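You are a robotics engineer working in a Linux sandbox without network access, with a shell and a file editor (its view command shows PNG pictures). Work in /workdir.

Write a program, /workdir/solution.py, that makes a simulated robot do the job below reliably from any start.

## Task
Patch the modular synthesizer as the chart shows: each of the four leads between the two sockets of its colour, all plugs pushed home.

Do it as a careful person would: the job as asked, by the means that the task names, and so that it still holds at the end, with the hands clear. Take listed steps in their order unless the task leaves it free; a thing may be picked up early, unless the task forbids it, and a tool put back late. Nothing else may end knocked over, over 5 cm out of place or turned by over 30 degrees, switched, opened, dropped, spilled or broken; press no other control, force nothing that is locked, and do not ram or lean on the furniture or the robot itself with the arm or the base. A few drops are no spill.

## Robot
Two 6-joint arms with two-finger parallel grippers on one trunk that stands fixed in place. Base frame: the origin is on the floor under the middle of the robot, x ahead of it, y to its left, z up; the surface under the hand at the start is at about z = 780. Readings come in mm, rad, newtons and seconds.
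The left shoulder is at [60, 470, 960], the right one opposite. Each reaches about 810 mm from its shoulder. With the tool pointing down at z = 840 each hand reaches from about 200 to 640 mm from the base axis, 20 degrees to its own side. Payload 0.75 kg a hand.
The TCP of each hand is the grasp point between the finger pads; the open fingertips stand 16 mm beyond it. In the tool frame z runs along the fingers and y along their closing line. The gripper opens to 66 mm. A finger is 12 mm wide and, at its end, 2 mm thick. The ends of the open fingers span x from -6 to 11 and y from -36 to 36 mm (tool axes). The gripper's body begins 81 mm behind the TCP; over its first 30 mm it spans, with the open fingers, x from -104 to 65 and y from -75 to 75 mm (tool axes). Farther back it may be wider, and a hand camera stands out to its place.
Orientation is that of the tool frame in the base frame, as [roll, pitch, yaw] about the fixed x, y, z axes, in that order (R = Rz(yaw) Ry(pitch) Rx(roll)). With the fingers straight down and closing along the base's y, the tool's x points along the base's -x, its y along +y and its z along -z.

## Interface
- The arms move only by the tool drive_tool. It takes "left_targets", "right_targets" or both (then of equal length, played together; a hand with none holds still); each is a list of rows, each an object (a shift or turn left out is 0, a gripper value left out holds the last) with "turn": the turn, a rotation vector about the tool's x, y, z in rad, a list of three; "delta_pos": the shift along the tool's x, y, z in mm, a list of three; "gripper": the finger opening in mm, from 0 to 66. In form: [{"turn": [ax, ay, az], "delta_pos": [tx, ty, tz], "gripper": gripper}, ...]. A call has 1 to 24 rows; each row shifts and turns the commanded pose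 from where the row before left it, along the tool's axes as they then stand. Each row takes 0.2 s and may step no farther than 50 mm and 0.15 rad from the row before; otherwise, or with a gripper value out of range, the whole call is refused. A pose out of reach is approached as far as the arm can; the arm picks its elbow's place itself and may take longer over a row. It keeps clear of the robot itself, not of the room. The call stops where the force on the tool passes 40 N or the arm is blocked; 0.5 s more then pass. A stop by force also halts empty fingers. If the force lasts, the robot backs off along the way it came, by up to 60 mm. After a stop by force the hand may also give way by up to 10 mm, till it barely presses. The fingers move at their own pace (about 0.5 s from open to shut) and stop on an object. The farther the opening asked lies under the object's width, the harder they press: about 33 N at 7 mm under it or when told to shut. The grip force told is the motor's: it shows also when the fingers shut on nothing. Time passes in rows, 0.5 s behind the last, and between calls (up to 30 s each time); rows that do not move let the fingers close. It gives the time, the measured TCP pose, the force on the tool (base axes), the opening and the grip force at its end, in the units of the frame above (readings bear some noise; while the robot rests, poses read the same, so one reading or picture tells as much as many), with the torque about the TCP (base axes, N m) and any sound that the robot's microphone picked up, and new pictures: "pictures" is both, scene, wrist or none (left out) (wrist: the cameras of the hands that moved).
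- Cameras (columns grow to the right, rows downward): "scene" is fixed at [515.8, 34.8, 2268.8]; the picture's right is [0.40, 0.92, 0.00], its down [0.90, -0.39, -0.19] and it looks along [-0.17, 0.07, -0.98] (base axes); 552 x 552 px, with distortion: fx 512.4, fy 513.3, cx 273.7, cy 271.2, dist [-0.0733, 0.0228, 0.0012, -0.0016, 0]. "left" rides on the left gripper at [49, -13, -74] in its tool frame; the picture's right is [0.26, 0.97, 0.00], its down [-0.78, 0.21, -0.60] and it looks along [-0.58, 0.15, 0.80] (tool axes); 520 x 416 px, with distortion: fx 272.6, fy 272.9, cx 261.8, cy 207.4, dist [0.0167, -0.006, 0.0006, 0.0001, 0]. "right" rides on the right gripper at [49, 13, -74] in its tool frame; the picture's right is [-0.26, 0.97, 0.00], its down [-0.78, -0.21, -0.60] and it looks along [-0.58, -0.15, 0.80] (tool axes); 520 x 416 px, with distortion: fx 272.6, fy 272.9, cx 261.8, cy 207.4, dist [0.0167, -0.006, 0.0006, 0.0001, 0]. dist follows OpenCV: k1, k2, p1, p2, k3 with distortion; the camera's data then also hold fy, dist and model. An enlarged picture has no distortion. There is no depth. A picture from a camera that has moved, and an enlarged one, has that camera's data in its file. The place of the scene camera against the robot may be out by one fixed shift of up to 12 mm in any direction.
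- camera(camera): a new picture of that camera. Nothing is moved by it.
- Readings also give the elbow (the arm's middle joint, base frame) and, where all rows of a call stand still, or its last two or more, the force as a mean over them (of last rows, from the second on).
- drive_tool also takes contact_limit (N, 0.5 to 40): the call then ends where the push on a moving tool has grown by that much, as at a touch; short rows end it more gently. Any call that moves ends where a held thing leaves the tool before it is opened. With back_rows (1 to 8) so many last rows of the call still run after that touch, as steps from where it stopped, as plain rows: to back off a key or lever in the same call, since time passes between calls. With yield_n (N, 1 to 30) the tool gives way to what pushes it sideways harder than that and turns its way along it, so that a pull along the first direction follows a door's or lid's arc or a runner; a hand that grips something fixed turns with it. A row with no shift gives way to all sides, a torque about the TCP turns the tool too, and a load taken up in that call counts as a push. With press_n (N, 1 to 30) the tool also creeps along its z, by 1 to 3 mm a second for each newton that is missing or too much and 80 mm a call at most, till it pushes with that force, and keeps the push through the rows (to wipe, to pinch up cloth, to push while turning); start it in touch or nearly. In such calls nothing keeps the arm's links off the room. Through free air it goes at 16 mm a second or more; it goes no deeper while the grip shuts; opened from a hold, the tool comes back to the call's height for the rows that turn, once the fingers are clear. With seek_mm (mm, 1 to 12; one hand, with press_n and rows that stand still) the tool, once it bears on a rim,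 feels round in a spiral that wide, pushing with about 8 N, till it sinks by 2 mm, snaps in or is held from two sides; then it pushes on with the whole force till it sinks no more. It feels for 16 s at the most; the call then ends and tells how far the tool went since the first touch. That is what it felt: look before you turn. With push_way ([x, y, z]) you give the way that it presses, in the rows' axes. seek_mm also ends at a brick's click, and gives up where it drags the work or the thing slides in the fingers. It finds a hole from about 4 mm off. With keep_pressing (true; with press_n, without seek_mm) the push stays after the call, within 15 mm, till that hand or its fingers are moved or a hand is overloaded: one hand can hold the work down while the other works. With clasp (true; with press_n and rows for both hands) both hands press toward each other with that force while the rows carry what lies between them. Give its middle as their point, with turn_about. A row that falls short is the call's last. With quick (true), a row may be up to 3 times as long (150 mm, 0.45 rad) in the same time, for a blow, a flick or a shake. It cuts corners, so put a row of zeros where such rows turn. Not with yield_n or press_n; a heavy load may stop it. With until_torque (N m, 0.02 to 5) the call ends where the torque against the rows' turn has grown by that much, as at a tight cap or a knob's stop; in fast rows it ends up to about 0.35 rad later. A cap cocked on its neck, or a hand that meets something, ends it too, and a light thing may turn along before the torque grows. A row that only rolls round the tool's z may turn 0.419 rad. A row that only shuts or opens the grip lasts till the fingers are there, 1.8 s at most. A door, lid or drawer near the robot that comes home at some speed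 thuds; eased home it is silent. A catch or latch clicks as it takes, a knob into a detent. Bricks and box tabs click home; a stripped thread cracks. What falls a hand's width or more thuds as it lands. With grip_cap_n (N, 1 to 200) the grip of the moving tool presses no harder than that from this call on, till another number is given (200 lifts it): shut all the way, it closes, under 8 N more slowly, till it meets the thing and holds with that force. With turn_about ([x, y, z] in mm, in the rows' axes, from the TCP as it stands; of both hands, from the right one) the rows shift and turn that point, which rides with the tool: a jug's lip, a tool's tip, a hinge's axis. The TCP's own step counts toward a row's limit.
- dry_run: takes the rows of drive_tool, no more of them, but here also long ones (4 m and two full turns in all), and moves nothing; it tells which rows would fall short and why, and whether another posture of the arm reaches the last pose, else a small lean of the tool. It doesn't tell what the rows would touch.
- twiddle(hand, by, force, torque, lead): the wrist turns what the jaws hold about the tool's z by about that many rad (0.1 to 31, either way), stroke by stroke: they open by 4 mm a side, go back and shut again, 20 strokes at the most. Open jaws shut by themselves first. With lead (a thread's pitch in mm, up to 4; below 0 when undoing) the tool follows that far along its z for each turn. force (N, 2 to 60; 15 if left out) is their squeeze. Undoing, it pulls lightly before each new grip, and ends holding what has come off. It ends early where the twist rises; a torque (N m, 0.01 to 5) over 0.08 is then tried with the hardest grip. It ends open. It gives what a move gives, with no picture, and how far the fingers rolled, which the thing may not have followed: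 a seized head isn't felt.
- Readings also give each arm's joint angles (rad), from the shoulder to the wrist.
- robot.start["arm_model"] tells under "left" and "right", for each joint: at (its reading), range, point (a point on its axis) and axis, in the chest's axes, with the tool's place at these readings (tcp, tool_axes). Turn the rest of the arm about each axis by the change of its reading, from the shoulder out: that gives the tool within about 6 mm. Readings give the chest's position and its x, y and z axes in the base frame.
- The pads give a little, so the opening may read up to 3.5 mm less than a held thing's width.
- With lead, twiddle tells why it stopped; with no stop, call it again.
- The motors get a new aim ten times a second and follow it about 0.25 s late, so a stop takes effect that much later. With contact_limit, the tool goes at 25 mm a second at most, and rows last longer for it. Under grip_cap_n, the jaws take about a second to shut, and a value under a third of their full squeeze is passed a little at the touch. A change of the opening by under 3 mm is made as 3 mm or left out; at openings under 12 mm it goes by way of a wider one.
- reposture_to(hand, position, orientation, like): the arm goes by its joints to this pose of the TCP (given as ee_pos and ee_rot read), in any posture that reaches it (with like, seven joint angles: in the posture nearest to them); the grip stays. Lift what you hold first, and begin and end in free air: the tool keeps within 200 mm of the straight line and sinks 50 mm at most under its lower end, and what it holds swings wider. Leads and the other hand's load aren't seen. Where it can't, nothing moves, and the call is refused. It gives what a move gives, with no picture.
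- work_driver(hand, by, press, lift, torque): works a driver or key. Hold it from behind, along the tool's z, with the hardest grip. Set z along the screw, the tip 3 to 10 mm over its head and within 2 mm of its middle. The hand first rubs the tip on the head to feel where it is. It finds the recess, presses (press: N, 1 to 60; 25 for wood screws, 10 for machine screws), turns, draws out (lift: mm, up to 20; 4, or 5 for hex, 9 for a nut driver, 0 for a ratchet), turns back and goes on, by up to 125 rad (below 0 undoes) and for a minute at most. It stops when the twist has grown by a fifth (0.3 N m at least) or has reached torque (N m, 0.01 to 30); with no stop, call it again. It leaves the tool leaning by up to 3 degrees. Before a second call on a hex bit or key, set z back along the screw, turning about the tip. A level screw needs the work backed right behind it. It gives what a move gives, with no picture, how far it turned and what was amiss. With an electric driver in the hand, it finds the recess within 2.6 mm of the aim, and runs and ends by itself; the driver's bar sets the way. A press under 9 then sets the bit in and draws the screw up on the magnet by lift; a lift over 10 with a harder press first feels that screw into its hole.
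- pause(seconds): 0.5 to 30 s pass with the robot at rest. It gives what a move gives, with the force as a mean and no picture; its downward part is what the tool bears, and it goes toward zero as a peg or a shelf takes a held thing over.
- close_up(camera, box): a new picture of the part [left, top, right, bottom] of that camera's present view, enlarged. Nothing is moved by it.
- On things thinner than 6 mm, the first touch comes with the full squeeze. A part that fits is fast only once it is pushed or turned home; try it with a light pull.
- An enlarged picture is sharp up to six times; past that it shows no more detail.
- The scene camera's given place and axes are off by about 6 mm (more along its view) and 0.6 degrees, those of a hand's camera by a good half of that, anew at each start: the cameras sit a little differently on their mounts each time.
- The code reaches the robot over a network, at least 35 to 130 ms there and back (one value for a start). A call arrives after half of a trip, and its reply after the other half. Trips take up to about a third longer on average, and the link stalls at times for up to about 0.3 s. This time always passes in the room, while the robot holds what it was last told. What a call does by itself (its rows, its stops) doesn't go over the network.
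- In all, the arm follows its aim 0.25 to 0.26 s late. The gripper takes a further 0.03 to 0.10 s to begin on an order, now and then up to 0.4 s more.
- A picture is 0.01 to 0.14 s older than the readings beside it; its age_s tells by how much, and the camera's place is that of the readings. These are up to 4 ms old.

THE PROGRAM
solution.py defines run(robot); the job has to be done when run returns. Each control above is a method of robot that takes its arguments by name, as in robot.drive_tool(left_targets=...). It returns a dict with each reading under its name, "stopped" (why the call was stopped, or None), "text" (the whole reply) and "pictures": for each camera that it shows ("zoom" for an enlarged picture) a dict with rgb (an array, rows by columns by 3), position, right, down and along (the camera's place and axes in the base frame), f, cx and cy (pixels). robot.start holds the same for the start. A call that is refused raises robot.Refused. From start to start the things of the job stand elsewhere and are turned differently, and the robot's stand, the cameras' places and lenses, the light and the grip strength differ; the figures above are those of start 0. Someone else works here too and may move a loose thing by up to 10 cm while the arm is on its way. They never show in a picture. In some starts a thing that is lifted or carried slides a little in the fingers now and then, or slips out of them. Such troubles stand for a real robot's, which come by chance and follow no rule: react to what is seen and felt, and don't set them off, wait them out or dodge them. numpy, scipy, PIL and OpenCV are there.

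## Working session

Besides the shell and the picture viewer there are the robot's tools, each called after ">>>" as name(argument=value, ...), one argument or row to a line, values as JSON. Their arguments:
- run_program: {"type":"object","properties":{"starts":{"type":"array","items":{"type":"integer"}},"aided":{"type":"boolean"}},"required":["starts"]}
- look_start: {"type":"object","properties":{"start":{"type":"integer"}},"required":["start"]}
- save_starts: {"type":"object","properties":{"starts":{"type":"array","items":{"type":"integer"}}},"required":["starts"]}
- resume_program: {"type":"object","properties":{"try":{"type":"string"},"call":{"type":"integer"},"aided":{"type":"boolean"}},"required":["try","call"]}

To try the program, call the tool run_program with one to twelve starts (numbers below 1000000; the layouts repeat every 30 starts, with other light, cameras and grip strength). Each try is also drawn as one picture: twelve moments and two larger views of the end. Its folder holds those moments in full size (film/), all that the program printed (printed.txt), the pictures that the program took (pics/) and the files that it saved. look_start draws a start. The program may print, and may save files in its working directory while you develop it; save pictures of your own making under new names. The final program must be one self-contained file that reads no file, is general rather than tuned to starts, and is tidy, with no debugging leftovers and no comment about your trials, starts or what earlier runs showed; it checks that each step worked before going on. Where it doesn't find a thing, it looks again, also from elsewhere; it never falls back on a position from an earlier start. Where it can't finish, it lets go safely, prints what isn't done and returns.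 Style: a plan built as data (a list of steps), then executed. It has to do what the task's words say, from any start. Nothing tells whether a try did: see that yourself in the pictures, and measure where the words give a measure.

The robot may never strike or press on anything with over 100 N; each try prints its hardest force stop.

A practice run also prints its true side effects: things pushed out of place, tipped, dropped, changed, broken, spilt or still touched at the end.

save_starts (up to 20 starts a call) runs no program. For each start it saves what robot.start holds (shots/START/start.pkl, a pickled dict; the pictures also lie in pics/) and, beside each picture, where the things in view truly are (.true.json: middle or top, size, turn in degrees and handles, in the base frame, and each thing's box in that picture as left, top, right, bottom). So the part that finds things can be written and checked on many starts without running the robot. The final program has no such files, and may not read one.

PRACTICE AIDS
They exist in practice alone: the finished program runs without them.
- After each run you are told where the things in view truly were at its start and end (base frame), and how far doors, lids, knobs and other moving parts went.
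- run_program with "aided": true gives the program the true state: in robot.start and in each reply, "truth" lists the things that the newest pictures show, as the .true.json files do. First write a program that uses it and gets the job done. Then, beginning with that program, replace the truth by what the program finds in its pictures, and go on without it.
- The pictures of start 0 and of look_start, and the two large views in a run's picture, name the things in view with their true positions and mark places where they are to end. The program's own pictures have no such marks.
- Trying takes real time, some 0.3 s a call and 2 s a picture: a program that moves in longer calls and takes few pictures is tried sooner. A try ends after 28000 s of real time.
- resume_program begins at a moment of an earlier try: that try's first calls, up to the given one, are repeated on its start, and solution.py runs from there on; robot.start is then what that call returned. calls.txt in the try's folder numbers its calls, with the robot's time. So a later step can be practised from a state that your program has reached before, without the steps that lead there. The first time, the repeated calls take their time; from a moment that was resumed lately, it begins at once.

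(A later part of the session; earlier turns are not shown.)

```bash
cd /workdir; cat src/f_plan.py
```

```text
# ---------------------------------------------------------------- choosing grasps, viewpoints and ways

APART, LOOSE = 24, 16  # the opening of the fingers before they take a plug, and when they let go of it
HOVER = 16  # the height of the pin over the panel while it is measured

# Grasps as (side, angle): the usual ones for a plug that lies flat, and for one whose cord holds its tail up.
FLAT, RAISED = ((1, 52), (-1, 45)), ((1, 45), (1, 38))

# How far the fingers may reach past a plug's axis, and at what cost. A cord's place is less sure, so deeper is better there.
DEPTHS, CORD_DEPTHS = ((6.5, 0), (4.5, 0.2), (3, 1.5)), ((14, -1), (10, -0.6))

Grasp = namedtuple("Grasp", "cost hand handle held under approach pick end posts", defaults=(None, None, None))
# A place at which to take a lead: a plug, or a piece of cord so far behind the loose plug that is treated as one.
# The cords are the points that the hand has to mind there; the fellow is the lead's other plug, if that is loose too.
# Caught tells after how many points the plug's cord runs in under other gear.
Handle = namedtuple("Handle", "plug cords fellow caught behind loose", defaults=(None, None, None, 0, None))
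Post = namedtuple("Post", "way distance joints line body")


def hold(side, degrees, depth=5):
    """A plug between the fingers, at an angle to them, and the way square to it in which they come on (tool axes).

    With side 1 its pin points to the side of the hand's camera, which then has a good view of it."""
    angle = np.radians(degrees)
    way = np.array([side * np.sin(angle), 0, np.cos(angle)])
    under = np.array([-side * np.cos(angle), 0, np.sin(angle)])
    corners = np.array([(x, 0, FINGER_END) for x in finger_size(0)[:2]])
    return Plug(way * ((corners @ way).max() + 20 - MIDDLE) + under * ((corners @ under).max() - depth), way), under


def tool_for(held, under, plug, approach):
    """The pose of the tool that has a held plug where another is, the fingers coming on in the given way."""
    R = axes(plug.way, approach) @ axes(held.way, under).T
    return pose(R, plug.middle - R @ held.middle)


def standing(socket, height):
    """A plug upright over a socket's mouth, with its tip at that height."""
    return Plug(socket + (height + MIDDLE) * UP, -UP)


def lying(tip, azimuth, dip):
    """A plug with its tip on the desk."""
    return Plug(tip - 4 * np.sin(dip) * UP - MIDDLE * slope(azimuth, dip), slope(azimuth, dip))


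def rising(T):
    """The way up in which the fingers leave what lies between them untouched."""
    return unit(UP - 0.95 * T[2, 1] * T[:3, 1])


def cord_handles(cord, others, far, loose):
    """Handles on a traced cord, near the loose plug at which the trace begins, or near the one at its far end."""
    along = np.arange(len(cord)) * CORD_STEP
    behind = LENGTH - MIDDLE + (CORD - along if far else along)
    return [Handle(Plug(cord[k], (cord[k + 2] - cord[k - 2]) * (1 if far else -1)),
                   np.vstack([others, cord[abs(along - along[k]) > 45]]), behind=behind[k], loose=loose)
            for k in range(2, len(cord) - 3, 3) if 40 < behind[k] < 175]


def within_tether(point, handle, anchor):
    return anchor is None or np.linalg.norm(point - anchor) < CORD - handle.behind - 20


class Planner:
    def __init__(self, room, hands):
        self.room, self.hands = room, hands
        self.random = np.random.default_rng(0)
        # Where leads were reached for, and where they were let go of, since a plug last went in.
        self.picked, self.laid = [], []

    def other(self, hand):
        return self.hands[hand is self.hands[0]]

    def roominess(self, T, opening=APART, held=None, but=None, spare=0):
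        """The hand's least clearance, less so much to spare, in shares of what each part of it needs."""
        points = hand_shape(opening)
        needed = np.clip(2 + 0.1 * (FINGER_END - points[:, 2]), 2, 14)
        if held is not None:
            points, needed = np.vstack([points, held.at((0, PIN, MIDDLE, LENGTH))]), np.r_[needed, 4, 8, 8, 5]
        return float(((self.room.clearance(place(T, points), but) - spare) / needed).min())

    @staticmethod
    def tightness(roominess):
        return np.inf if roominess < 0.45 else 3 * max(0, 1.6 - roominess) ** 2

    @staticmethod
    def strain(hand, q):
        """A cost for postures in which the arm is stretched or the wrist nearly straight."""
        return 4 * max(0, 0.9 - q[2]) ** 2 + 6 * max(0, 0.7 - q[4]) ** 2 + 8 * max(0, 0.35 - hand.chain.slack(q))

    @staticmethod
    def snag(T, handle):
        """A cost for the cords that the open hand would pinch or shove as it comes down on a handle."""
        if handle.cords is None:
            return 0
        if handle.behind:
            x, y, z = (local := place(inverse(T), handle.cords)).T
            low, high, _ = finger_size(FINGER_END - z)
            if ((abs(z + 20) < 40) & (x > low - 4) & (x < high + 4) & (abs(y) < APART / 2 + 2)).any():
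                return np.inf
            return min(3, 0.3 * (cKDTree(hand_shape(APART)).query(local)[0] < 11).sum())
        # A cord that is shoved close behind its plug takes the plug along.
        lifts = np.arange(0, 110, 4.0)[:, None]
        local = place(inverse(shifted(T, -8 * rising(T))), handle.cords - lifts[..., None] * rising(T))
        shoved = (lifts * (np.min([from_box(local, *box) for box in HAND_BOXES], axis=0) < 2)).max(0)
        return min(4.5, (shoved * np.clip((260 - CORD_STEP * np.arange(len(shoved))) / 160, 0, 1)).max() / 6)

    def shove(self, poses, opening, held=None):
        """A cost for the patched cords that the hand would meet on its way through the poses, and carry along."""
        if not len(self.room.cords):
            return 0
        local = [place(inverse(T), self.room.cords) for T in poses]
        lengths = [np.linalg.norm(gap(A, B) * (1, 1, 1, 80, 80, 80)) for A, B in zip(poses, poses[1:])]
        counts = [1 + int(length / 8) for length in lengths]
        local = np.concatenate([np.linspace(a, b, count + 1)[1:] for a, b, count in zip(local, local[1:], counts)])
        carried = 10 + np.minimum(np.cumsum(np.repeat(np.divide(lengths, counts), counts)[::-1])[::-1], 70)
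        near, gaps = np.linalg.norm(local + 100 * UP, axis=2) < 175, np.full(local.shape[:2], np.inf)
        gaps[near] = np.minimum(from_hand(local[near], opening), np.inf if held is None else held.distance(local[near]))
        return float(np.sqrt((np.clip((7 - gaps) / 8, 0, 1) * carried[:, None]).max(0).sum())) / 6

    def lanes(self, T, held):
        """Straight ways in which a hand may come to hover at T, and then sink: (cost, the step back to where they begin)."""
        back, home = bearing(-T[:3, 2]), shifted(T, -(HOVER + PIN) * UP)
        yield self.shove([shifted(T, 140 * UP), home], 10, held), 34 * UP
        for turn, rise in itertools.product((0, -0.8, 0.8), (0.8, 0.15)):
            way = slope(back + turn, -rise)
            if all(self.roominess(shifted(T, length * way), 10, held, spare=spare) > 1
                   for length, spare in ((80, 9), (55, 0), (32, 0), (15, 0))):
                yield 0.3 + 0.3 * abs(turn) + self.shove([shifted(T, 140 * way), T, home], 10, held), 80 * way

    def picks(self, hand, handle, side, degrees):
        """The ways to take a handle at this angle: (cost, held plug, way under it, approach, joint angles)."""
        lowest = axes(handle.plug.way, -UP + 1e-3)
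        for roll in np.radians([0, -10, 10, -20, 20, *range(30, 331, 15)]):
            approach = lowest @ heading(roll)
            options = []
            for depth, cost in DEPTHS + (CORD_DEPTHS if handle.behind else ()):
                held, under = hold(side, degrees, depth)
                T = tool_for(held, under, handle.plug, approach)
                if T[2, 2] < -0.3:
                    tight = max(self.tightness(self.roominess(shifted(T, lift * rising(T)))) for lift in (2.5, 30))
                    options.append((cost + tight, depth, held, T))
            cost, _, held, T = min(options, default=(np.inf,) * 4)
            q = hand.posture(T) if cost < np.inf else None
            if q is not None:
                cost += self.strain(hand, q) + self.snag(T, handle) + 0.7 * self.shove([shifted(T, 150 * UP), T], APART)
                cost += 2 * (lowest[2, 0] - approach[2]) ** 2
                yield cost, held, under, approach, q

    def insertions(self, hand, socket, side, degrees):
        """The ways to push a held plug into a socket: (cost, approach, joint angles over the socket)."""
        mouth, (held, under) = self.room.panel.socket(socket), hold(side, degrees)
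        for azimuth in np.radians(np.arange(-180, 180, 12)):
            T = tool_for(held, under, standing(mouth, -PIN), heading(azimuth))
            cost = max(self.tightness(self.roominess(shifted(T, -back * T[:3, 2]), LOOSE, but=socket)) for back in (0, 30))
            hovering, least = shifted(T, (HOVER + PIN) * UP), np.inf
            q, home = (hand.posture(each) if cost < np.inf else None for each in (hovering, T))
            if q is not None and home is not None and hand.may_push(home):
                for lane, _ in self.lanes(hovering, held):
                    least = min(least, lane)
                    if least < 0.6:
                        break
                yield cost + 2 * self.strain(hand, q) + least, heading(azimuth), q

    def hardness(self, socket, grasps):
        """The least cost of pushing a plug into a socket with one of these grasps."""
        hand = self.hands[SOCKETS[socket][0] > 0]
        return min([8] + [cost for grasp in grasps for cost, *_ in self.insertions(hand, socket, *grasp)])

    def order(self, pairs, rows):
        """The sockets still to be filled, lead by lead, in the order that leaves the hands most room."""
        filled = self.room.filled
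        middles = {colour: np.mean([SOCKETS[socket][0] for socket in pair]) for colour, pair in pairs.items()}

        @functools.lru_cache(None)
        def hardness(socket, neighbours, grasps):
            self.room.filled = dict.fromkeys(neighbours)
            return self.hardness(socket, grasps)

        def cost(leads):
            total, done = 0, list(filled)
            for _, sockets in leads:
                # The first plug drags the second into the open if it goes to the socket that is farther in.
                total += 2.5 * (abs(SOCKETS[sockets[0]][0]) > abs(SOCKETS[sockets[-1]][0]))
                for socket in sockets:
                    near = frozenset(other for other in done if math.dist(SOCKETS[other], SOCKETS[socket]) < 70)
                    total += hardness(socket, near, RAISED if socket == sockets[-1] else FLAT)
                    done.append(socket)
            # The leads that lie in front go first if they can, so that the others are not dragged across them.
            # So do those that go to the middle of the panel, so that no hand has to reach past an arch.
            return total + sum(0.6 * (rows[a] > rows[b]) + 6 * (middles[a] / middles[b] > 1)
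                               for (a, _), (b, _) in itertools.combinations(leads, 2))

        left = [[(colour, sockets) for sockets in itertools.permutations(s for s in pairs[colour] if s not in filled) if sockets]
                for colour in pairs]
        best = min((leads for choice in itertools.product(*filter(None, left)) for leads in itertools.permutations(choice)), key=cost)
        self.room.filled = filled
        return [(colour, socket) for colour, sockets in best for socket in sockets]

    def landing(self, plug, fellow, turn):
        """A cost for where a lead's other plug will come to lie, when this one is given a turn and put in first.

        The cord springs toward the side on which it lay. It should leave that plug off the end of the case."""
        panel = self.room.panel.pose
        u, v, _ = place(inverse(panel), plug.middle)
        toward = -panel[:3, 1] if fellow is None else fellow.middle - plug.middle
        rearward = toward @ panel[:3, 1]
        wanted = panel[:3, :3] @ (np.sign(u), 0.85 * np.sign(rearward), 0)
        cost = min(4, (angle_between(turn @ axes(plug.way, toward)[:, 0], wanted) / 1.1) ** 2)
        return cost + (rearward > 0) * (2 + np.clip(v + rearward, 0, 45) / 15)

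    def grasp(self, handles, socket, first, whim=0):
        """The best way to take one of the plugs and push it into the socket, or None. Whim makes the choice vary."""
        found = []
        for hand, side, degrees in itertools.product(self.hands, (-1, 1), (30, 38, 45, 52, 60, 70)):
            picks = [(handle, *pick) for handle in handles
                     for pick in sorted(self.picks(hand, handle, side, degrees), key=cost_of)[:5]]
            ends = self.insertions(hand, socket, side, degrees) if picks else []
            ends = [(cost + whim * self.random.random(), *rest) for cost, *rest in ends]
            bias = ((degrees - 46) / 16) ** 2 + whim * self.random.random()
            for (handle, taking, held, under, approach, pick), (putting, way, end) in itertools.product(picks, ends):
                plug = handle.plug
                cost = taking + putting + bias + 0.2 * np.abs(end - pick)[3:].sum() + (side < 0) * (0.3 + 2 * abs(plug.way[2]))
                if first:
                    cost += self.landing(plug, handle.fellow, axes(-UP, way) @ axes(plug.way, approach).T)
                    # A hand that comes from the side with the cord toward it sweeps the other plug against the case.
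                    cost += 5 * (side < 0) * (abs(way @ self.room.panel.pose[:3, 0]) > 0.75)
                found.append(Grasp(cost, hand, handle, held, under, approach, pick, end))
        found = sorted(found, key=cost_of)[:300]
        found = [grasp._replace(cost=grasp.cost + 0.3 * abs(self.twist(grasp))) for grasp in found]
        target, posts, best = self.room.panel.socket(socket) + (HOVER + 8) * UP, {}, None
        for grasp in sorted(found, key=cost_of):
            if best is not None and grasp.cost > best.cost:
                break
            watcher = self.other(grasp.hand)
            if watcher not in posts:
                ways = [slope(azimuth, dip) for azimuth in np.radians(range(0, 360, 15)) for dip in (0.45, 0.6, 0.8)]
                posts[watcher] = list(self.lookouts(watcher, target, ways, (340, 430, 540), socket))
            across = grasp.hand.chain.forward(grasp.end)[0][:3, 1]
            ranked = sorted((2 * (0.85 - abs(post.way @ across)) + post.distance / 1000, k)
                            for k, post in enumerate(posts[watcher]) if abs(post.way @ across) > 0.35)
            free = self.unhindered([posts[watcher][k] for _, k in ranked], grasp.hand.body(grasp.end))
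            if free:
                cost = grasp.cost + 3 * max(0, 0.65 - abs(free[0].way @ across))
                best = grasp._replace(cost=cost, posts=free) if best is None or cost < best.cost else best
        return best

    def resting_places(self, near, socket, anchor):
        """Places in the open from where a plug is easy to bring to the socket: (cost, its tip, its azimuth).

        The cord runs to the anchor if its other plug is in, else away from the case."""
        panel, found = self.room.panel.pose, []
        ends = {(hand, grasp): min((cost for cost, *_ in self.insertions(hand, socket, *grasp)), default=np.inf)
                for hand in self.hands for grasp in FLAT + ((1, 60),)}
        for u, v in itertools.product((-250, -220, 220, 250), (-80, -40, 0, 40)):
            spot = place(panel, (u, v, RADIUS - PANEL_HEIGHT))
            if np.linalg.norm(spot - near) > 420 or anchor is not None and np.linalg.norm(spot - anchor) > 250:
                continue
            ahead = bearing(-u * panel[:3, 0] if anchor is None else spot - anchor)
            for turn in (-0.5, 0, 0.5) if anchor is None else (-1.2, -0.6, 0, 0.6, 1.2):
                tip = spot + MIDDLE * heading(ahead + turn)
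                handle = Handle(lying(tip, ahead + turn, 0 if anchor is None else 0.15))
                costs = [pick[0] + end for (hand, grasp), end in ends.items() if end < np.inf
                         for pick in self.picks(hand, handle, *grasp)]
                if costs:
                    found.append((min(costs) + abs(turn) + abs(v + 20) / 60, tip, ahead + turn))
        return found

    def lay_downs(self, grasp, places, anchor):
        """Poses of the tool that lay the plug in one of the places, if the cord behind it is straight: (cost, pose)."""
        handle, rear, found = grasp.handle, self.room.panel.pose[:3, 1], []
        bend = 0 if handle.loose is None else np.linalg.norm(handle.loose.middle - handle.plug.at(MIDDLE - handle.behind)) / 30
        for cost, tip, azimuth in places:
            if handle.fellow is not None:
                # The two plugs of a lead stay on their own sides, and the rear one is moved if it can be.
                side = np.sign((handle.plug.middle - handle.fellow.middle) @ rear)
                step = lying(tip, azimuth, 0).middle - handle.fellow.middle
                if side * step @ rear < 30 or np.linalg.norm(step) > 200:
                    continue
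                cost += 2 * (side < 0)
            for dip in (0,) if anchor is None else (0.3, 0.55, 0.8):
                plug = lying(tip, azimuth, dip)
                laid = Plug(plug.at(MIDDLE + handle.behind), plug.way)
                if within_tether(laid.middle, handle, anchor) and (
                        not handle.behind or self.room.clearance(laid.at((0, MIDDLE, LENGTH))).min() > 12 * dip):
                    found.append((cost + dip + bend, laid))
        return [(cost + abs(roll), tool_for(grasp.held, grasp.under, laid, axes(laid.way, -UP) @ heading(roll)))
                for cost, laid in sorted(found, key=cost_of)[:10] for roll in (0, -0.5, 0.5)]

    def drags(self, grasp, places, anchor):
        """Poses of the tool that bring the plug near one of the places, if the cord behind it keeps its shape."""
        handle, found = grasp.handle, []
        if handle.loose is None or not places:
            return []
        costs, tips, azimuths = (np.array(column) for column in zip(*places))
        pivot, T = pose(position=handle.plug.middle), tool_for(grasp.held, grasp.under, handle.plug, grasp.approach)
        for turn, way, length in itertools.product((-1.2, -0.6, 0, 0.6, 1.2), np.arange(12) * np.pi / 6, (30, 55, 80, 110)):
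            move = nudged(pivot, np.r_[length * heading(way), turn * UP]) @ inverse(pivot)
            plug = handle.loose.moved(move)
            if within_tether(place(move, handle.plug.middle), handle, anchor):
                off = np.linalg.norm((tips - plug.at(0))[:, :2], axis=1) / 25 + 1 - np.cos(azimuths - bearing(plug.way))
                found.append(((costs + off).min() + 0.5 * abs(turn), plug, move @ T))
        return [(cost, T) for cost, plug, T in sorted(found, key=cost_of)[:12]
                if self.room.from_known(plug.at((0, MIDDLE, LENGTH))).min() > 20]

    def shift(self, handles, endings, whim=0):
        """The best way to take a lead by one of the handles, at any angle, and bring it to one of the endings; or None."""
        picks = []
        for handle, hand, side, degrees in itertools.product(handles, self.hands, (-1, 1), (45, 60, 75, 90)):
            bias = ((degrees - 80) / 35) ** 2 + (handle.behind / 75) ** 2 + whim * self.random.random()
            bias += 3.5 * sum(np.linalg.norm(handle.plug.middle - old) < 18 for old in self.picked)
            picks += [Grasp(cost + bias, hand, handle, *rest)
                      for cost, *rest in sorted(self.picks(hand, handle, side, degrees), key=cost_of)[:2]]
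        best = Grasp(np.inf, *[None] * 5)
        for grasp in sorted(picks, key=cost_of):
            for then, T in endings(grasp) if grasp.cost < best.cost else ():
                cost = grasp.cost + then + 2.5 * sum(np.linalg.norm(T[:3, 3] - old) < 22 for old in self.laid)
                if cost < best.cost:
                    T = shifted(T, 2.5 * UP)
                    cost += self.tightness(self.roominess(T))
                    end = grasp.hand.posture(T) if cost < best.cost else None
                    if end is not None:
                        cost += self.strain(grasp.hand, end) + 0.4 * np.abs(end - grasp.pick)[3:].sum()
                        best = min(best, grasp._replace(cost=cost, end=end), key=cost_of)
        return best if best.hand else None

    @staticmethod
    def twist(grasp):
        """How far the plug, and its cord with it, turns about its own axis on the way to the socket."""
        turns = [grasp.hand.chain.forward(q)[0][:3, :3] for q in np.linspace(grasp.pick, grasp.end, 8)]
        return sum(spin_of(a.T @ b) @ grasp.held.way for a, b in zip(turns, turns[1:]))

    def lookouts(self, hand, target, ways, distances, but=None):
        """Postures, clear of the cords, from which a hand's camera sees the target; in the order of the ways."""
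        for way in ways:
            line = target - np.outer(np.arange(14, 340, 6), way)
            if self.room.clearance(line, but).min() < 3 or but and self.room.from_cords(line).min() < 5:
                continue
            for distance in distances:
                for q in hand.viewpoints(target, way, distance):
                    T = hand.chain.forward(q)[0]
                    if self.roominess(shifted(T, -30 * UP), 66) > 1.5 and self.room.from_arches(place(T, hand_shape(66))).min() > 0:
                        yield Post(way, distance, q, line[5:], hand.body(q))
                        break

    @staticmethod
    def unhindered(posts, body):
        """The posts that the other arm's body neither crowds nor blinds."""
        tree = cKDTree(body)
        return [post for post in posts if tree.query(post.line)[0].min() > 16 and tree.query(post.body)[0].min() > 85]

    def crossing(self, hand, end, point, height, detour):
        """The postures at which a way that rises, crosses and sinks again turns. A detour bends it toward the robot."""
        stops = []
        for q in (hand.joints, end):
            T = hand.chain.forward(q)[0]
            rise = DESK + height - place(T, point)[2]
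            raised = (hand.chain.solve(shifted(T, rise * (UP - inward * unit(T[:3, 3] - hand.chain.shoulder))), q)
                      for inward in (0, 0.5) if rise > 5)
            stops.append(next((high for high in raised if high is not None and high[2] > 0.4), q))
        if detour:
            between = np.mean(stops, axis=0)
            R = hand.chain.forward(between)[0][:3, :3]
            middle = np.mean([place(hand.chain.forward(q)[0], point) for q in stops], axis=0)
            stops.insert(1, hand.chain.solve(pose(R, middle - detour * self.room.panel.pose[:3, 1] - R @ point), between))
        return [q for q in stops if q is not None and q is not hand.joints and q is not end] + [end]

    def way_to(self, hand, end, held=None, pace=40, heights=None):
        """A way to a posture that is no higher or longer than it takes to keep clear: (cost, joint angles)."""
        point, opening = FINGER_END * UP if held is None else held.middle, round(hand.opening)
        other = self.other(hand)
        in_the_way = cKDTree(other.body(other.joints))
        heights = heights or ((230, 290, 350) if held is None else (0, 90, 120, 150, 190, 240))
        detours = (0, 60, 120) if held is not None and len(self.room.cords) else (0,)
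        best = (np.inf, None)
        for cost, height, detour in sorted((0.1 * 2 ** k + detour / 100, height, detour)
                                           for k, height in enumerate(heights) for detour in detours):
            if cost >= best[0]:
                break
            stops = self.crossing(hand, end, point, height, detour)
            path = [q for a, b in zip([hand.joints] + stops, stops) for q in hand.route(a, b, point, pace)]
            poses = [hand.chain.forward(q)[0] for q in path]
            cost += self.shove([hand.tool] + poses, opening, held)
            if cost < best[0]:
                ends = [place(T, point) for T in (hand.tool, poses[-1])]
                # Away from its ends, the way has to leave more room.
                spare = [min(30, 0.3 * min(np.linalg.norm(place(T, point) - p) for p in ends)) for T in poses]
                room = min((min(self.roominess(shifted(T, -more * UP), opening, held), in_the_way.query(hand.body(q))[0].min() / 50)
                            for q, T, more in zip(path, poses, spare) if more > 3), default=np.inf)
                best = min(best, (cost + 12 * max(0, 1.1 - room), path), key=cost_of)
        return best

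    def way_in(self, hand, end, held):
        """The best way to bring a held plug to hover at a posture, up to where its last, straight lane begins."""
        T, best = hand.chain.forward(end)[0], (np.inf, [end])
        for lane, step in sorted(self.lanes(T, held), key=cost_of):
            start = hand.chain.solve(shifted(T, step), end) if lane + 0.3 < best[0] else None
            if start is not None:
                cost, path = self.way_to(hand, start, held, 30)
                best = min(best, (lane + cost, path), key=cost_of)
        return best[1]

    def way_out(self, T):
        """The best step to take an open hand out from between the cords."""
        back = bearing(-T[:3, 2])
        ways = [(0, -T[:3, 2]), (0.5, UP)] + [(0.5, slope(back + turn, -rise)) for turn in (0, -0.8, 0.8) for rise in (0.8, 0.15)]
        return 60 * min(ways, key=lambda way: way[0] + self.shove([T, shifted(T, 110 * way[1])], LOOSE) + max(
            self.tightness(self.roominess(shifted(T, length * way[1]), LOOSE)) for length in (20, 40, 60)))[1]
```

```bash
cd /workdir; sed -n 1,330p src/g_job.py
```

```text
# ---------------------------------------------------------------- the steps of the job

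HOME = 0.8  # a plug that is seen to stand less proud than this is home
TUG = 12  # a cord that pulls harder than this (N) would tow the synthesizer


class Job:
    def __init__(self, robot):
        self.hands = [Hand(robot, "left"), Hand(robot, "right")]
        self.scene = Camera(robot, "scene")
        self.panel, self.chart = Panel(), Chart()
        self.room = Room(self.panel, self.chart)
        self.planner = Planner(self.room, self.hands)
        self.pairs, self.rows = None, {}
        # For each filled socket, how far from home its plug was last seen to be.
        self.heights = {}
        self.attempts = Counter()
        self.carried = None

    def look(self, hand, target=None, width=0, doubt=1.5):
        view = hand.look(target, width)
        view.fingers, view.doubt = [(each.tool, each.opening) for each in self.hands], doubt
        return view

    def travel(self, hand, end, grip=None):
        hand.follow(self.planner.way_to(hand, end)[1], grip)

    def park(self, *hands):
        for hand in hands or self.hands:
            if np.abs(hand.joints - hand.parked).max() > 0.1:
                if self.room.from_gear is None:
                    hand.go(hand.parked)
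                else:
                    self.travel(hand, hand.parked)

    # -- finding things

    def wide_views(self):
        """The desk as a whole: from above and then, should that not do, from each hand."""
        yield self.scene.look()
        for hand, (across, dip) in itertools.product(self.hands, ((560, 1.45), (80, 1.2))):
            target = np.array([380, across * hand.sign, DESK])
            for q in itertools.islice(hand.viewpoints(target, slope(bearing(target - hand.chain.shoulder), dip), 500), 1):
                hand.go(q, grip=66)
                view = hand.look()
                self.park()
                yield view

    def find_panel(self):
        for wide in self.wide_views():
            _, rough = self.panel.search(wide)
            score, self.panel.pose = self.panel.search(self.scene.look(rough[:3, 3], 700))
            views = [self.scene.look(place(self.panel.pose, (u, 0, 0)), 210) for u in (-75, 75)]
            if score > 0.6 and self.panel.locate(views, doubt=(15, 15, 15, 0.002, 0.002, 0.05)) >= 20:
                self.scene.pose = views[0].pose
                self.panel.learn(views)
                return
        raise Trouble("the synthesizer is not to be seen")

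    def find_chart(self):
        """Of the things that look like the chart, takes the one that fits best; one that can be read goes first."""
        best = (0.55, None)
        for wide in self.wide_views():
            for rough in self.chart.candidates(wide):
                for view in (wide, self.scene.look(rough[:3, 3], 460)):
                    score, found = self.chart.refine(view, rough)
                    best = max(best, (score + (self.chart.read(view, found) is not None), found), key=score_of)
            if best[0] > 0.8:
                break
        if best[1] is None:
            raise Trouble("the chart is not to be seen")
        wide = self.scene.look()
        self.chart.pose, self.chart.match = best[1], self.chart.refine(wide, best[1])[0]
        self.room.survey(wide)

    def read_chart(self):
        self.survey()
        middle = place(self.chart.pose, (0, -45, 0))
        from_hands = (view for _, view in self.close_views(middle, 4, 520, dips=(1.15, 1.35), distances=(470, 400, 330)))
        for view in itertools.chain([self.scene.look(middle, 500)], from_hands):
            self.pairs = self.chart.read(view, self.chart.refine(view, self.chart.pose)[1])
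            if self.pairs is not None:
                return
        raise Trouble("the chart cannot be read")

    def survey(self):
        """Looks at the desk anew, since things on it may have been moved."""
        self.park()
        wide = self.scene.look()
        for _ in range(2):
            view = self.scene.look(self.panel.pose[:3, 3], 360)
            if self.panel.locate([view], 12, doubt=(15, 15, 0.01, 1e-5, 1e-5, 0.05)) >= 20:
                break
            _, self.panel.pose = self.panel.search(wide)
        else:
            raise Trouble("the synthesizer is not to be seen")
        found = self.scene.pose @ inverse(view.pose) @ self.panel.pose
        if np.abs(gap(self.panel.pose, found) * (1, 1, 0, 0, 0, 150)).max() > 1:
            self.panel.pose = found
        score, found = self.chart.refine(wide, self.chart.pose)
        if score < self.chart.match - 0.12:
            self.find_chart()
        elif score > 0.6:
            self.chart.pose = found
        self.room.survey(wide)

    def sight_panel(self, hand, views, reach):
        count = self.panel.locate(views, reach)
        if count >= 15:
            hand.learn(views[0].pose)
        return count >= 15

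    def calibrate(self, side):
        """Fits a hand's model to views of the panel from several sides."""
        hand = self.hands[side == "right"]
        target = place(self.panel.pose, (-90 * hand.sign, -10, 0))
        ways = [slope(0, 1.5)] + [slope(hand.sign * azimuth, dip) for azimuth in (-1.7, -0.85, 0, 0.85) for dip in (1.3, 0.85)]
        options = [q for way in ways for q in hand.viewpoints(target, way, 230)
                   if self.planner.roominess(shifted(hand.chain.forward(q)[0], -40 * UP), 66) > 1]
        tried = []
        while len(hand.sightings) < 4:
            if len(tried) == min(9, len(options)):
                raise Trouble(f"the {hand.side} hand's camera does not find the panel")
            tried.append(max(options, key=lambda q: min((np.linalg.norm((q - old)[3:] * (1, 1.5, 0.7)) for old in tried), default=0)))
            self.travel(hand, tried[-1])
            view = hand.look()
            self.panel.locate_roughly(view)
            self.sight_panel(hand, [view], 5)
        self.park()

    def close_views(self, target, count, width=200, dips=(0.95, 1.15), distances=(270, 330, 400), but=None):
        """Views of a place from different sides, one by one, first by the nearer hand."""
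        used = []
        for hand in sorted(self.hands, key=lambda hand: np.linalg.norm(target - hand.chain.shoulder)):
            ahead, other = bearing(target - hand.chain.shoulder), self.planner.other(hand)
            ways = [slope(ahead + turn, dip) for dip in dips for turn in (0.7, -0.7, 1.4, -1.4, 0.35, -0.35, 0, 2.2, -2.2)]
            for post in self.planner.lookouts(hand, target, ways, distances, but):
                if all(angle_between(post.way, way) > 0.4 for way in used) and self.planner.unhindered([post], other.body(other.parked)):
                    self.park(other)
                    self.travel(hand, post.joints, grip=50)
                    used.append(post.way)
                    yield hand, self.look(hand, target, width)
                    if len(used) == count:
                        return

    def sightlines(self, view, colour, near):
        """For each patch in a view that looks like a loose plug of the colour, the points where that plug may be."""
        eye, found = view.pose[:3, 3], []
        for pixel in blobs(view, colour, near):
            ray = view.ray(pixel)
            line = eye + np.outer((DESK + np.arange(3, 130, 1.5) - eye[2]) / ray[2], ray)
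            taken = [np.linalg.norm(line - standing(self.panel.socket(socket), -PIN).middle, axis=1).min() < 8
                     for socket, its in self.room.filled.items() if its == colour]
            on_chart = from_box(place(inverse(self.chart.pose), line), (*-self.chart.HALF, 0), (*self.chart.HALF, 0)).min() < 2
            if any(taken) or on_chart or np.linalg.norm(line[0] - self.panel.pose[:3, 3]) > 480:
                continue
            line = line[self.room.from_known(line) > 2]
            if len(line):
                _, (share,) = Plug.guess([view], colour, line[:1]).fit([view], colour)
                found.append((share - 0.3 * (self.room.lookup(self.room.from_gear, line[0]) < 0), line))
        return [line for share, line in sorted(found, key=score_of, reverse=True) if share > 0.35]

    def overviews(self, colour):
        """Views in which to seek a lead, from above and then from the hands: (view, the place it is aimed at)."""
        side = np.sign(np.mean([SOCKETS[socket][0] for socket in self.pairs[colour]]))
        for u in (220, 0, -220):
            spot = place(self.panel.pose, (u * side, -20, -40))
            self.park()
            yield self.scene.look(spot, 480), spot
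        for u, v in itertools.product((250, 0, -250), (-110, 10)):
            spot = place(self.panel.pose, (u * side, v, -40))
            for _, view in self.close_views(spot + 30 * UP, 2, 480, distances=(400, 330, 270)):
                yield view, spot

    def find_leads(self):
        """Notes how far back on the desk each lead lies."""
        for colour in self.pairs:
            view, spot = next(self.overviews(colour))
            rows = [place(inverse(self.panel.pose), line[0])[1] for line in self.sightlines(view, colour, spot)[:2]]
            self.rows[colour] = np.mean(rows) if rows else 0

    def note_filled(self, colour, socket):
        self.room.filled[socket] = colour
        self.heights.pop(socket, None)

    def is_seated(self, plug):
        return any(np.linalg.norm((plug.middle - self.panel.socket(socket)) * (1, 1, 0.25)) < 10 and plug.way[2] < -0.9
                   for socket in self.room.filled)

    def find_plugs(self, colour, count, thorough):
        """Up to so many loose plugs of the colour that lie together, as handles."""
        tried = []
        for overview, spot in itertools.islice(self.overviews(colour), None if thorough else 2):
            lines = self.sightlines(overview, colour, spot)
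            for line in lines[:3]:
                if any(np.linalg.norm(line - old, axis=1).min() < 12 for old in tried):
                    continue
                near = [line] + [other for other in lines if 0 < np.linalg.norm(other[0] - line[0]) < 150][:count - 1]
                tried += [other[0] for other in near]
                views, wides, plugs = [overview], [overview], []
                target, width = (line[0] + near[-1][0]) / 2 + 10 * UP, 170 + np.linalg.norm(near[-1][0] - line[0])
                for hand, view in self.close_views(target, 4, width):
                    views.append(view)
                    wides.append(self.look(hand, target, 520))
                    fits = [Plug.find(views, colour, other) for other in near] if len(views) > 2 else []
                    plugs = [plug for plug, shares in fits if sum(share > 0.6 for share in shares) >= 3 and not self.is_seated(plug)]
                    if len(plugs) == len(near) or fits and max(max(shares[1:]) for _, shares in fits) < 0.45:
                        break
                if plugs:
                    pair = plugs if np.linalg.norm(plugs[-1].middle - plugs[0].middle) > 9 else [plugs[0], None]
                    cords = [trace(wides, colour, plug, self.room.solid) for plug in pair if plug]
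                    caught = self.room.caught(cords) if count == 2 else [None]
                    return [Handle(*parts) for parts in zip(pair, cords, pair[::-1], caught)]
        return []

    def cord_views(self, target):
        self.park()
        return [self.scene.look(target, 560)] + [view for _, view in self.close_views(target, 4, 560, distances=(400, 330, 270))]

    def map_cords(self, but):
        """Traces the cords that start from sockets, but for the one of this colour."""
        plugs = [(colour, standing(self.panel.socket(socket), -PIN)) for socket, colour in self.room.filled.items() if colour != but]
        views = self.cord_views(self.panel.pose[:3, 3] + 70 * UP) if plugs else []
        self.room.cords = np.empty((0, 3))
        for colour, plug in plugs:
            if self.room.from_cords(plug.middle) > 6:
                self.room.cords = np.vstack([self.room.cords, trace(views, colour, plug, self.room.solid)])

    # -- taking a plug and pushing it in

    def follow_plug(self, hand, plug, colour):
        """Where a plug under the hand now is: the hand may have shoved its cord."""
        if abs(plug.way @ unit(plug.middle - (hand.tool @ hand.mount)[:3, 3])) > 0.78:
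            return plug  # seen from its end, it cannot be placed any better
        views = [self.look(hand, plug.middle, 120, doubt=0.3)]
        seen, (share,) = plug.fit(views, colour, doubt=(1.5, 0.04))
        if share < 0.65:
            moved = plug.search(views, colour, 0, [(10, 0, 0), (0, 10, 0)], [0.2 * UP, 0.12 * np.cross(UP, plug.way)])
            moved, (better,) = moved.fit(views, colour, doubt=(3, 0.1), ties=[(0, UP, 0.7)])
            if better > share + 0.15:
                seen, share = moved, better
        if share < 0.4:
            raise Trouble(f"the {colour} plug is no longer where it was")
        return seen

    def grip(self, grasp, colour):
        """Shuts the fingers on the plug; returns where it then is in the hand."""
        hand, plug, by_cord = grasp.hand, grasp.handle.plug, grasp.handle.behind > 0

        def over(height):
            T = tool_for(grasp.held, grasp.under, plug, grasp.approach)
            q = hand.chain.solve(shifted(T, height * rising(T)), grasp.pick)
            if q is None or self.planner.roominess(shifted(T, max(4, height) * rising(T))) < 0.1:
                raise Trouble(f"the {colour} plug is out of reach")
            return q

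        def followed():
            return plug if by_cord else self.follow_plug(hand, plug, colour)

        self.park(self.planner.other(hand))
        self.travel(hand, over(35), grip=APART)
        hand.go(over(18), pace=15)
        plug = followed()
        hand.go(over(6), pace=10)
        for _ in range(3):
            T = hand.chain.forward(over(-0.5))[0]
            for _ in range(4):
                hand.edge(T, FINGER_END * UP, push=1)
                if np.linalg.norm(gap(hand.tool, T)[:3]) < 1.5:
                    break
            before, plug = plug, followed()
            if np.linalg.norm(plug.middle - before.middle) < 2.5:
                break
        if np.linalg.norm(plug.middle - before.middle) > 7:
            raise Trouble(f"the {colour} plug slides away from the hand")
        hand.send([hand.aims] * 5, grip=0)
        if not by_cord:
            self.check_grip(hand)
        held = plug.moved(inverse(hand.tool))
        return Plug(held.middle * (1, 0, 1), held.way * (1, 0, 1))

    def take(self, grasp, colour):
        """Picks the lead up; returns where its plug, or the piece of cord, then is in the hand."""
        hand, held = grasp.hand, self.grip(grasp, colour)
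        self.carried = (hand, held, shifted(hand.tool, 2 * UP), hand.joints)
        hand.move_by(35 * rising(hand.tool), pace=15)
        if hand.opening < 0.7:
            raise Trouble(f"the {colour} lead is not in the fingers")
        return held

    def lay_down(self, hand, held, T, near, heights=None):
        """Brings the tool to a pose, in a posture near the given one, and lets go. What it holds comes down trailing."""
        trailing = 0 if heights is None else 25 * (T[:3, :3] @ held.way) * (1, 1, 0)
        above, down = (hand.chain.solve(shifted(T, step), near) for step in (30 * UP + trailing, 0))
        if above is None or down is None:
            raise Trouble("the place for the plug is out of reach")
        hand.follow(self.planner.way_to(hand, above, held, 25, heights)[1], contact_limit=TUG)
        hand.go(down, pace=10)
        self.release(hand)

    def release(self, hand):
        hand.rest(grip=APART)
        self.carried = None
        self.planner.laid.append(hand.tool[:3, 3])
        hand.move_by(35 * rising(hand.tool), pace=15)

    def free(self, hand, held, handle):
        """Draws a held lead straight up from where it runs under other gear: a pull along the desk would drag that gear."""
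        spot = handle.cords[handle.caught - 1]
        outward = (spot - hand.chain.shoulder) * (1, 1, 0)
        for height, pace in ((handle.caught * CORD_STEP, 25), (CORD + LENGTH + 10, 7)):
            goal = spot + 25 * self.room.away_from_gear(spot) + height * UP
            for tilt in (0, 0.4, 0.8):
                R = spin(tilt * unit(np.cross(hand.tool[:3, 2], outward))) @ hand.tool[:3, :3]
                q = hand.chain.solve(pose(R, goal - R @ held.middle), hand.joints)
                if q is not None and q[2] > 0.4:
                    hand.go(q, held.middle, pace)
                    break

    def shift(self, colour, socket, handles, anchor, whim):
        """Lays a loose plug where it is better to be had, taking it by its cord if need be; tells whether it could."""
        loose = handles[0].plug if handles else None
        start = loose if anchor is None else standing(anchor, -PIN)
        places = self.planner.resting_places(start.middle, socket, anchor)

        def endings(grasp):
            return self.planner.lay_downs(grasp, places, anchor) + self.planner.drags(grasp, places, anchor)
```

```bash
cd /workdir; sed -n 330,620p src/g_job.py
```

```text
        caught = [handle for handle in handles if handle.caught]
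        grasp = self.planner.shift(caught or handles, endings, whim)
        if grasp is None or grasp.cost > 7 + whim and not caught:
            cord = trace(self.cord_views(start.middle + 20 * UP), colour, start, self.room.solid)
            if np.linalg.norm(cord - standing(self.panel.socket(socket), -PIN).middle, axis=1).min() < 5:
                self.note_filled(colour, socket)
                return True
            by_cord = self.planner.shift(cord_handles(cord, self.room.cords, anchor is not None, loose), endings, whim)
            if by_cord is None and anchor is None:
                by_cord = self.planner.shift(cord_handles(cord, self.room.cords, True, None), endings, whim)
            grasp = min(filter(None, (grasp, by_cord)), key=cost_of, default=None)
        if grasp is None:
            return False
        end, behind, heights = grasp.hand.chain.forward(grasp.end)[0], grasp.handle.behind, None
        if behind:
            # High enough for the hanging plug to clear the case, if the cord allows that.
            heights = [85 + 0.8 * behind]
            if anchor is not None:
                across = max(np.linalg.norm((point - anchor)[:2]) for point in (grasp.handle.plug.middle, place(end, grasp.held.middle)))
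                heights = [min(heights[0], start.at(LENGTH)[2] - DESK + np.sqrt(max(0, (CORD - behind - 10) ** 2 - (across + 20) ** 2)))]
        self.planner.picked.append(grasp.handle.plug.middle)
        held = self.take(grasp, colour)
        if grasp.handle.caught:
            self.free(grasp.hand, held, grasp.handle)
        self.lay_down(grasp.hand, held, end, grasp.end, heights)
        return True

    @staticmethod
    def check_grip(hand):
        if not 6.5 < hand.opening < 12.5:
            raise Trouble("the plug is not in the fingers")

    def measure(self, hand, held, colour, socket):
        """Where the held plug is (tool axes), as both hands' cameras see it against the panel, and how surely."""
        views, mouth = [], self.panel.socket(socket)
        for looking in (self.planner.other(hand), hand):
            target = held.moved(hand.tool).at(PIN)
            pair = [self.look(looking, mouth, 260), self.look(looking, target, 90, doubt=0.15)]
            if not self.sight_panel(looking, pair, 8):
                pair[1].doubt = 1
            views.append(pair[1])
        x, y, z = hand.tool[:3, :3].T
        plug = Plug(held.middle * (1, 0, 1), held.way * (1, 0, 1)).moved(hand.tool)
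        between_pads = [(MIDDLE + offset, y, 0.7) for offset in (-50, 50)]
        fits = [plug.fit(views, colour, (4, 0.15), between_pads)]
        if fits[0][1][0] < 0.7:
            fits.append(plug.search(views, colour, MIDDLE, [4 * x, 4 * z], [0.2 * y]).fit(views, colour, (4, 0.15), between_pads))
        seen, shares = max(fits, key=lambda fit: fit[1][0])
        return seen.moved(inverse(hand.tool)), shares[0] - 0.2 * (views[0].doubt == 1)

    def watch(self, hand, held, colour, socket, posts):
        """Brings the other hand to the post where it best makes out the held plug: (that plug, how surely, the post)."""
        watcher, tried = self.planner.other(hand), []
        while posts and len(tried) < 4:
            post = next((post for post in posts if all(angle_between(post.way, old.way) > 0.3 for *_, old in tried)), posts[0])
            posts = [other for other in posts if angle_between(post.way, other.way) > 0.1]
            self.travel(watcher, post.joints, grip=60)
            tried.append((*self.measure(hand, held, colour, socket), post))
            if tried[-1][1] > 0.6:
                break
        seen, share, best = max(tried, key=lambda sight: sight[1])
        if share < 0.38:
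            raise Trouble("the plug in the fingers cannot be made out")
        if best is not post:
            self.travel(watcher, best.joints)
        return seen, share, best

    def insert(self, grasp, held, colour, socket):
        hand, mouth = grasp.hand, self.panel.socket(socket)
        approach = hand.chain.forward(grasp.end)[0][:3, :3] @ grasp.under

        def at(height, aim=mouth):
            return tool_for(held, grasp.under, standing(aim, height), approach)

        def over(height):
            q = hand.chain.solve(at(height), grasp.end)
            if q is None or self.planner.roominess(at(-PIN), LOOSE, but=socket) < 0.2:
                raise Trouble("the plug sits badly in the fingers")
            return q

        def tip():
            return place(hand.tool, held.at(0)) - mouth

        def sinks(aim):
            """Lowers the pin at an aim, and rubs it round where it meets the rim."""
            stalls = 0
            for _ in range(16):
                off, height = np.linalg.norm((mouth + tip() - aim)[:2]), tip()[2]
                if height < -3 or stalls == 2:
                    break
                lower = height - 2.5 if height > 4 or height < -1.5 or off < 0.9 else max(height - 1, 1.5)
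                hand.edge(at(lower, aim), held.at(0), push=0 if height > 0.5 else 2 if height > -1.5 else 4)
                stalls = stalls + 1 if height < 0.5 and tip()[2] > height - 0.3 else 0
            for turn in range(7):
                if tip()[2] > -3:
                    hand.edge(at(tip()[2] - 2, aim + 1.8 * heading(turn)), held.at(0), push=2)
            return tip()[2] < -3

        hand.follow(self.planner.way_in(hand, over(HOVER), held))
        self.check_grip(hand)
        hand.feel()
        posts = grasp.posts
        for turn, radius in enumerate((0, 0, 0, 1.6, 1.6, 1.6)):
            if turn % 2 == 0:
                hand.go(over(HOVER), held.at(0), pace=10)
                held, sure, used = self.watch(hand, held, colour, socket, posts)
                posts = sorted(posts, key=lambda post: angle_between(post.way, used.way) < 0.3)
            hand.go(over(9), held.at(0), pace=10)
            seen, share = self.measure(hand, held, colour, socket)
            # A worse fit than before means that something is now in the way of the view.
            if share > max(0.55, min(sure - 0.1, 0.75)):
                held = seen
            if sinks(mouth + radius * heading(2.1 * turn)) and self.push_home(hand, held, colour, socket):
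                return
            hand.rest()
            for _ in range(3):
                if tip()[2] < 2:
                    hand.edge(at(tip()[2] + 6, mouth + tip() * (1, 1, 0)), held.at(0))
        raise Trouble("the pin does not find the socket")

    def push_home(self, hand, held, colour, socket):
        """Pushes a plug harder and harder till it snaps, and lets go of it; tells whether it went in rather than jammed."""
        tip, mouth = held.at(0), self.panel.socket(socket)
        upright = tool_for(held, (0, 1, 0), standing(place(hand.tool, tip) * (1, 1, 0), 0), hand.tool[:3, 1])
        for push in (5, 7, 9, 11, 13, 15, 18, 21, 24, 27):
            text = hand.edge(shifted(upright, (place(hand.tool, tip)[2] - 1) * UP), tip, push, gain=1)
            depth = (mouth - place(hand.tool, tip))[2]
            if depth > 6.3:
                self.carried, self.planner.picked, self.planner.laid = None, [], []
                self.note_filled(colour, socket)
            elif push >= 9 and self.carried:
                return False
            if "snap" in text or depth > PIN + 1.5:
                break
        hand.edge(shifted(upright, (place(hand.tool, tip)[2] - 1) * UP), tip, np.clip(push, 12, 20), gain=1)
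        hand.rest()
        self.let_go(hand)
        self.park(self.planner.other(hand), hand)
        return True

    def let_go(self, hand):
        """Opens a hand and draws it back the way it points, out from between the cords."""
        hand.rest(grip=LOOSE)
        if self.planner.roominess(shifted(hand.tool, -25 * hand.tool[:3, 2]), LOOSE) > 0.3:
            hand.move_by(-25 * hand.tool[:3, 2], pace=10)
        hand.move_by(self.planner.way_out(hand.tool), pace=25)

    def height_in(self, hand, colour, socket):
        """How far a plug in the socket is from home, or infinity if the hand's camera shows none there."""
        home = standing(self.panel.socket(socket), -PIN)
        pair = [self.look(hand, home.at(PIN), 260), self.look(hand, home.middle, 90, doubt=0.2)]
        if not self.panel.locate(pair, 10):
            return np.inf
        upright = [(MIDDLE, way, 0.3) for way in np.eye(3)[:2]]
        plug = Plug.likeliest(pair[1:], colour, home.middle + np.outer(np.arange(13), UP), np.tile(home.way, (13, 1)))
        seen, (share,) = plug.fit(pair[1:], colour, (3, 0.03), upright)
        return seen.middle[2] - home.middle[2] if share > 0.55 else np.inf

    def check_plugs(self, sockets):
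        """Measures how far the plugs in the sockets are from home. A view in which something hides a plug's foot makes it
        seem proud, so it is looked at from several sides if need be, and the least counts."""
        for socket in sockets:
            self.heights[socket] = np.inf
        for socket in sockets:
            views = self.close_views(self.panel.socket(socket) + 14 * UP, 6, dips=(0.65, 0.85), but=socket)
            while not self.is_home(socket) and (hand := next(views, [None])[0]):
                for other in sockets:
                    if not self.is_home(other) and hand.sees(self.panel.socket(other), 430):
                        self.heights[other] = min(self.heights[other], self.height_in(hand, self.room.filled[other], other))

    def anchor(self, colour):
        """The mouth of a socket that holds a plug of the colour, or None."""
        return next((self.panel.socket(socket) for socket, its in self.room.filled.items() if its == colour), None)

    def plug_in(self, colour, socket):
        """Puts a loose plug of the colour into the socket. One that lies badly is first laid elsewhere."""
        whim = min(self.attempts[socket], 2)
        self.attempts[socket] += 1
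        for bearable in (6.5 if whim < 2 else 0, 7, 8.5, 10, np.inf):
            if socket in self.room.filled:
                return
            self.survey()
            self.map_cords(colour)
            anchor = self.anchor(colour)
            hardness = self.planner.hardness(socket, FLAT if anchor is None else RAISED)
            handles = self.find_plugs(colour, 2 if anchor is None else 1, thorough=anchor is None or whim == 2)
            if not handles and anchor is None:
                raise Trouble(f"no {colour} plug is to be seen")
            grasp = self.planner.grasp(handles, socket, anchor is None, whim)
            cost = np.inf if grasp is None else grasp.cost - hardness - whim + 10 * any(handle.caught for handle in handles)
            if cost <= bearable or not self.shift(colour, socket, handles, anchor, whim):
                break
        if grasp is None:
            raise Trouble(f"the {colour} plug cannot be taken as it lies")
        self.insert(grasp, self.take(grasp, colour), colour, socket)

    def push_again(self, colour, socket):
        """Takes hold of a plug that stands proud, and pushes it once more."""
        self.survey()
        self.map_cords(colour)
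        handle = Handle(standing(self.panel.socket(socket), min(self.heights[socket], PIN / 2) - PIN))
        del self.room.filled[socket]  # for the time, it does not count as being in the way
        try:
            grasp = self.planner.grasp([handle], socket, False, 1)
            if grasp is None:
                raise Trouble(f"the plug in {socket} cannot be taken")
            self.push_home(grasp.hand, self.grip(grasp, colour), colour, socket)
        finally:
            self.room.filled[socket] = colour

    def patch(self, colour, socket):
        """Puts a plug in and sees it home."""
        self.plug_in(colour, socket)
        if socket not in self.heights:
            self.check_plugs([socket])
        if HOME <= self.heights[socket] < np.inf:
            self.push_again(colour, socket)
            self.check_plugs([socket])

    def inspect(self):
        """Looks at every plug that was put in. One that no view shows counts as out."""
        self.survey()
        self.map_cords(None)
        self.check_plugs(list(self.room.filled))
        self.room.filled = {socket: colour for socket, colour in self.room.filled.items() if self.heights[socket] < np.inf}
        self.park()

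    def is_home(self, socket):
        return self.heights.get(socket, np.inf) < HOME

    def plan(self):
        """The steps that are left."""
        proud = [(colour, socket) for socket, colour in self.room.filled.items() if not self.is_home(socket)]
        return [("patch", colour, socket) for colour, socket in proud + self.planner.order(self.pairs, self.rows)]

    def recover(self):
        """After trouble: lays a held plug back where it came from, and parks both hands."""
        carried, self.carried = self.carried, None
        if carried and carried[0].opening > 0.7:
            self.park(self.planner.other(carried[0]))
            carried[0].move_by(25 * UP, pace=10)
            self.lay_down(*carried)
        for hand in self.hands:
            if hand.opening < LOOSE - 3:
                self.let_go(hand)
        self.park()


# ---------------------------------------------------------------- the plan

PREPARATION = [("park",), ("find_panel",), ("find_chart",), ("calibrate", "left"), ("calibrate", "right"),
               ("read_chart",), ("find_leads",)]
TRIES, ROUNDS = 4, 3


def attempt(job, step):
    """Runs a step, given as the name of one of the job's methods and its arguments; tells whether it worked."""
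    try:
        getattr(job, step[0])(*step[1:])
        return True
    except Exception as trouble:  # whatever it was, the hands still have to let go safely
        print(f"{' '.join(step)}: {trouble}")
        return False


def carry_out(job, plan):
    """Runs the steps in turn, each a few times if need be; tells whether all of them worked."""
    worked = []
    for step in plan:
        for _ in range(TRIES):
            done = attempt(job, step)
            if done:
                break
            any(attempt(job, ("recover",)) for _ in range(TRIES))
        worked.append(done)
    return all(worked)


def run(robot):
    job = Job(robot)
    if not all(carry_out(job, [step]) for step in PREPARATION):
        print("Not done: no lead is patched.")
        return
    for _ in range(ROUNDS):
        plan = job.plan()
        if plan:
            carry_out(job, plan + [("inspect",)])
    missing = [f"{colour} plug in {socket}" for colour, pair in job.pairs.items() for socket in pair if not job.is_home(socket)]
    print("Not done: " + ", ".join(missing) if missing else "All four leads are patched, and all plugs were seen to be home.")
```

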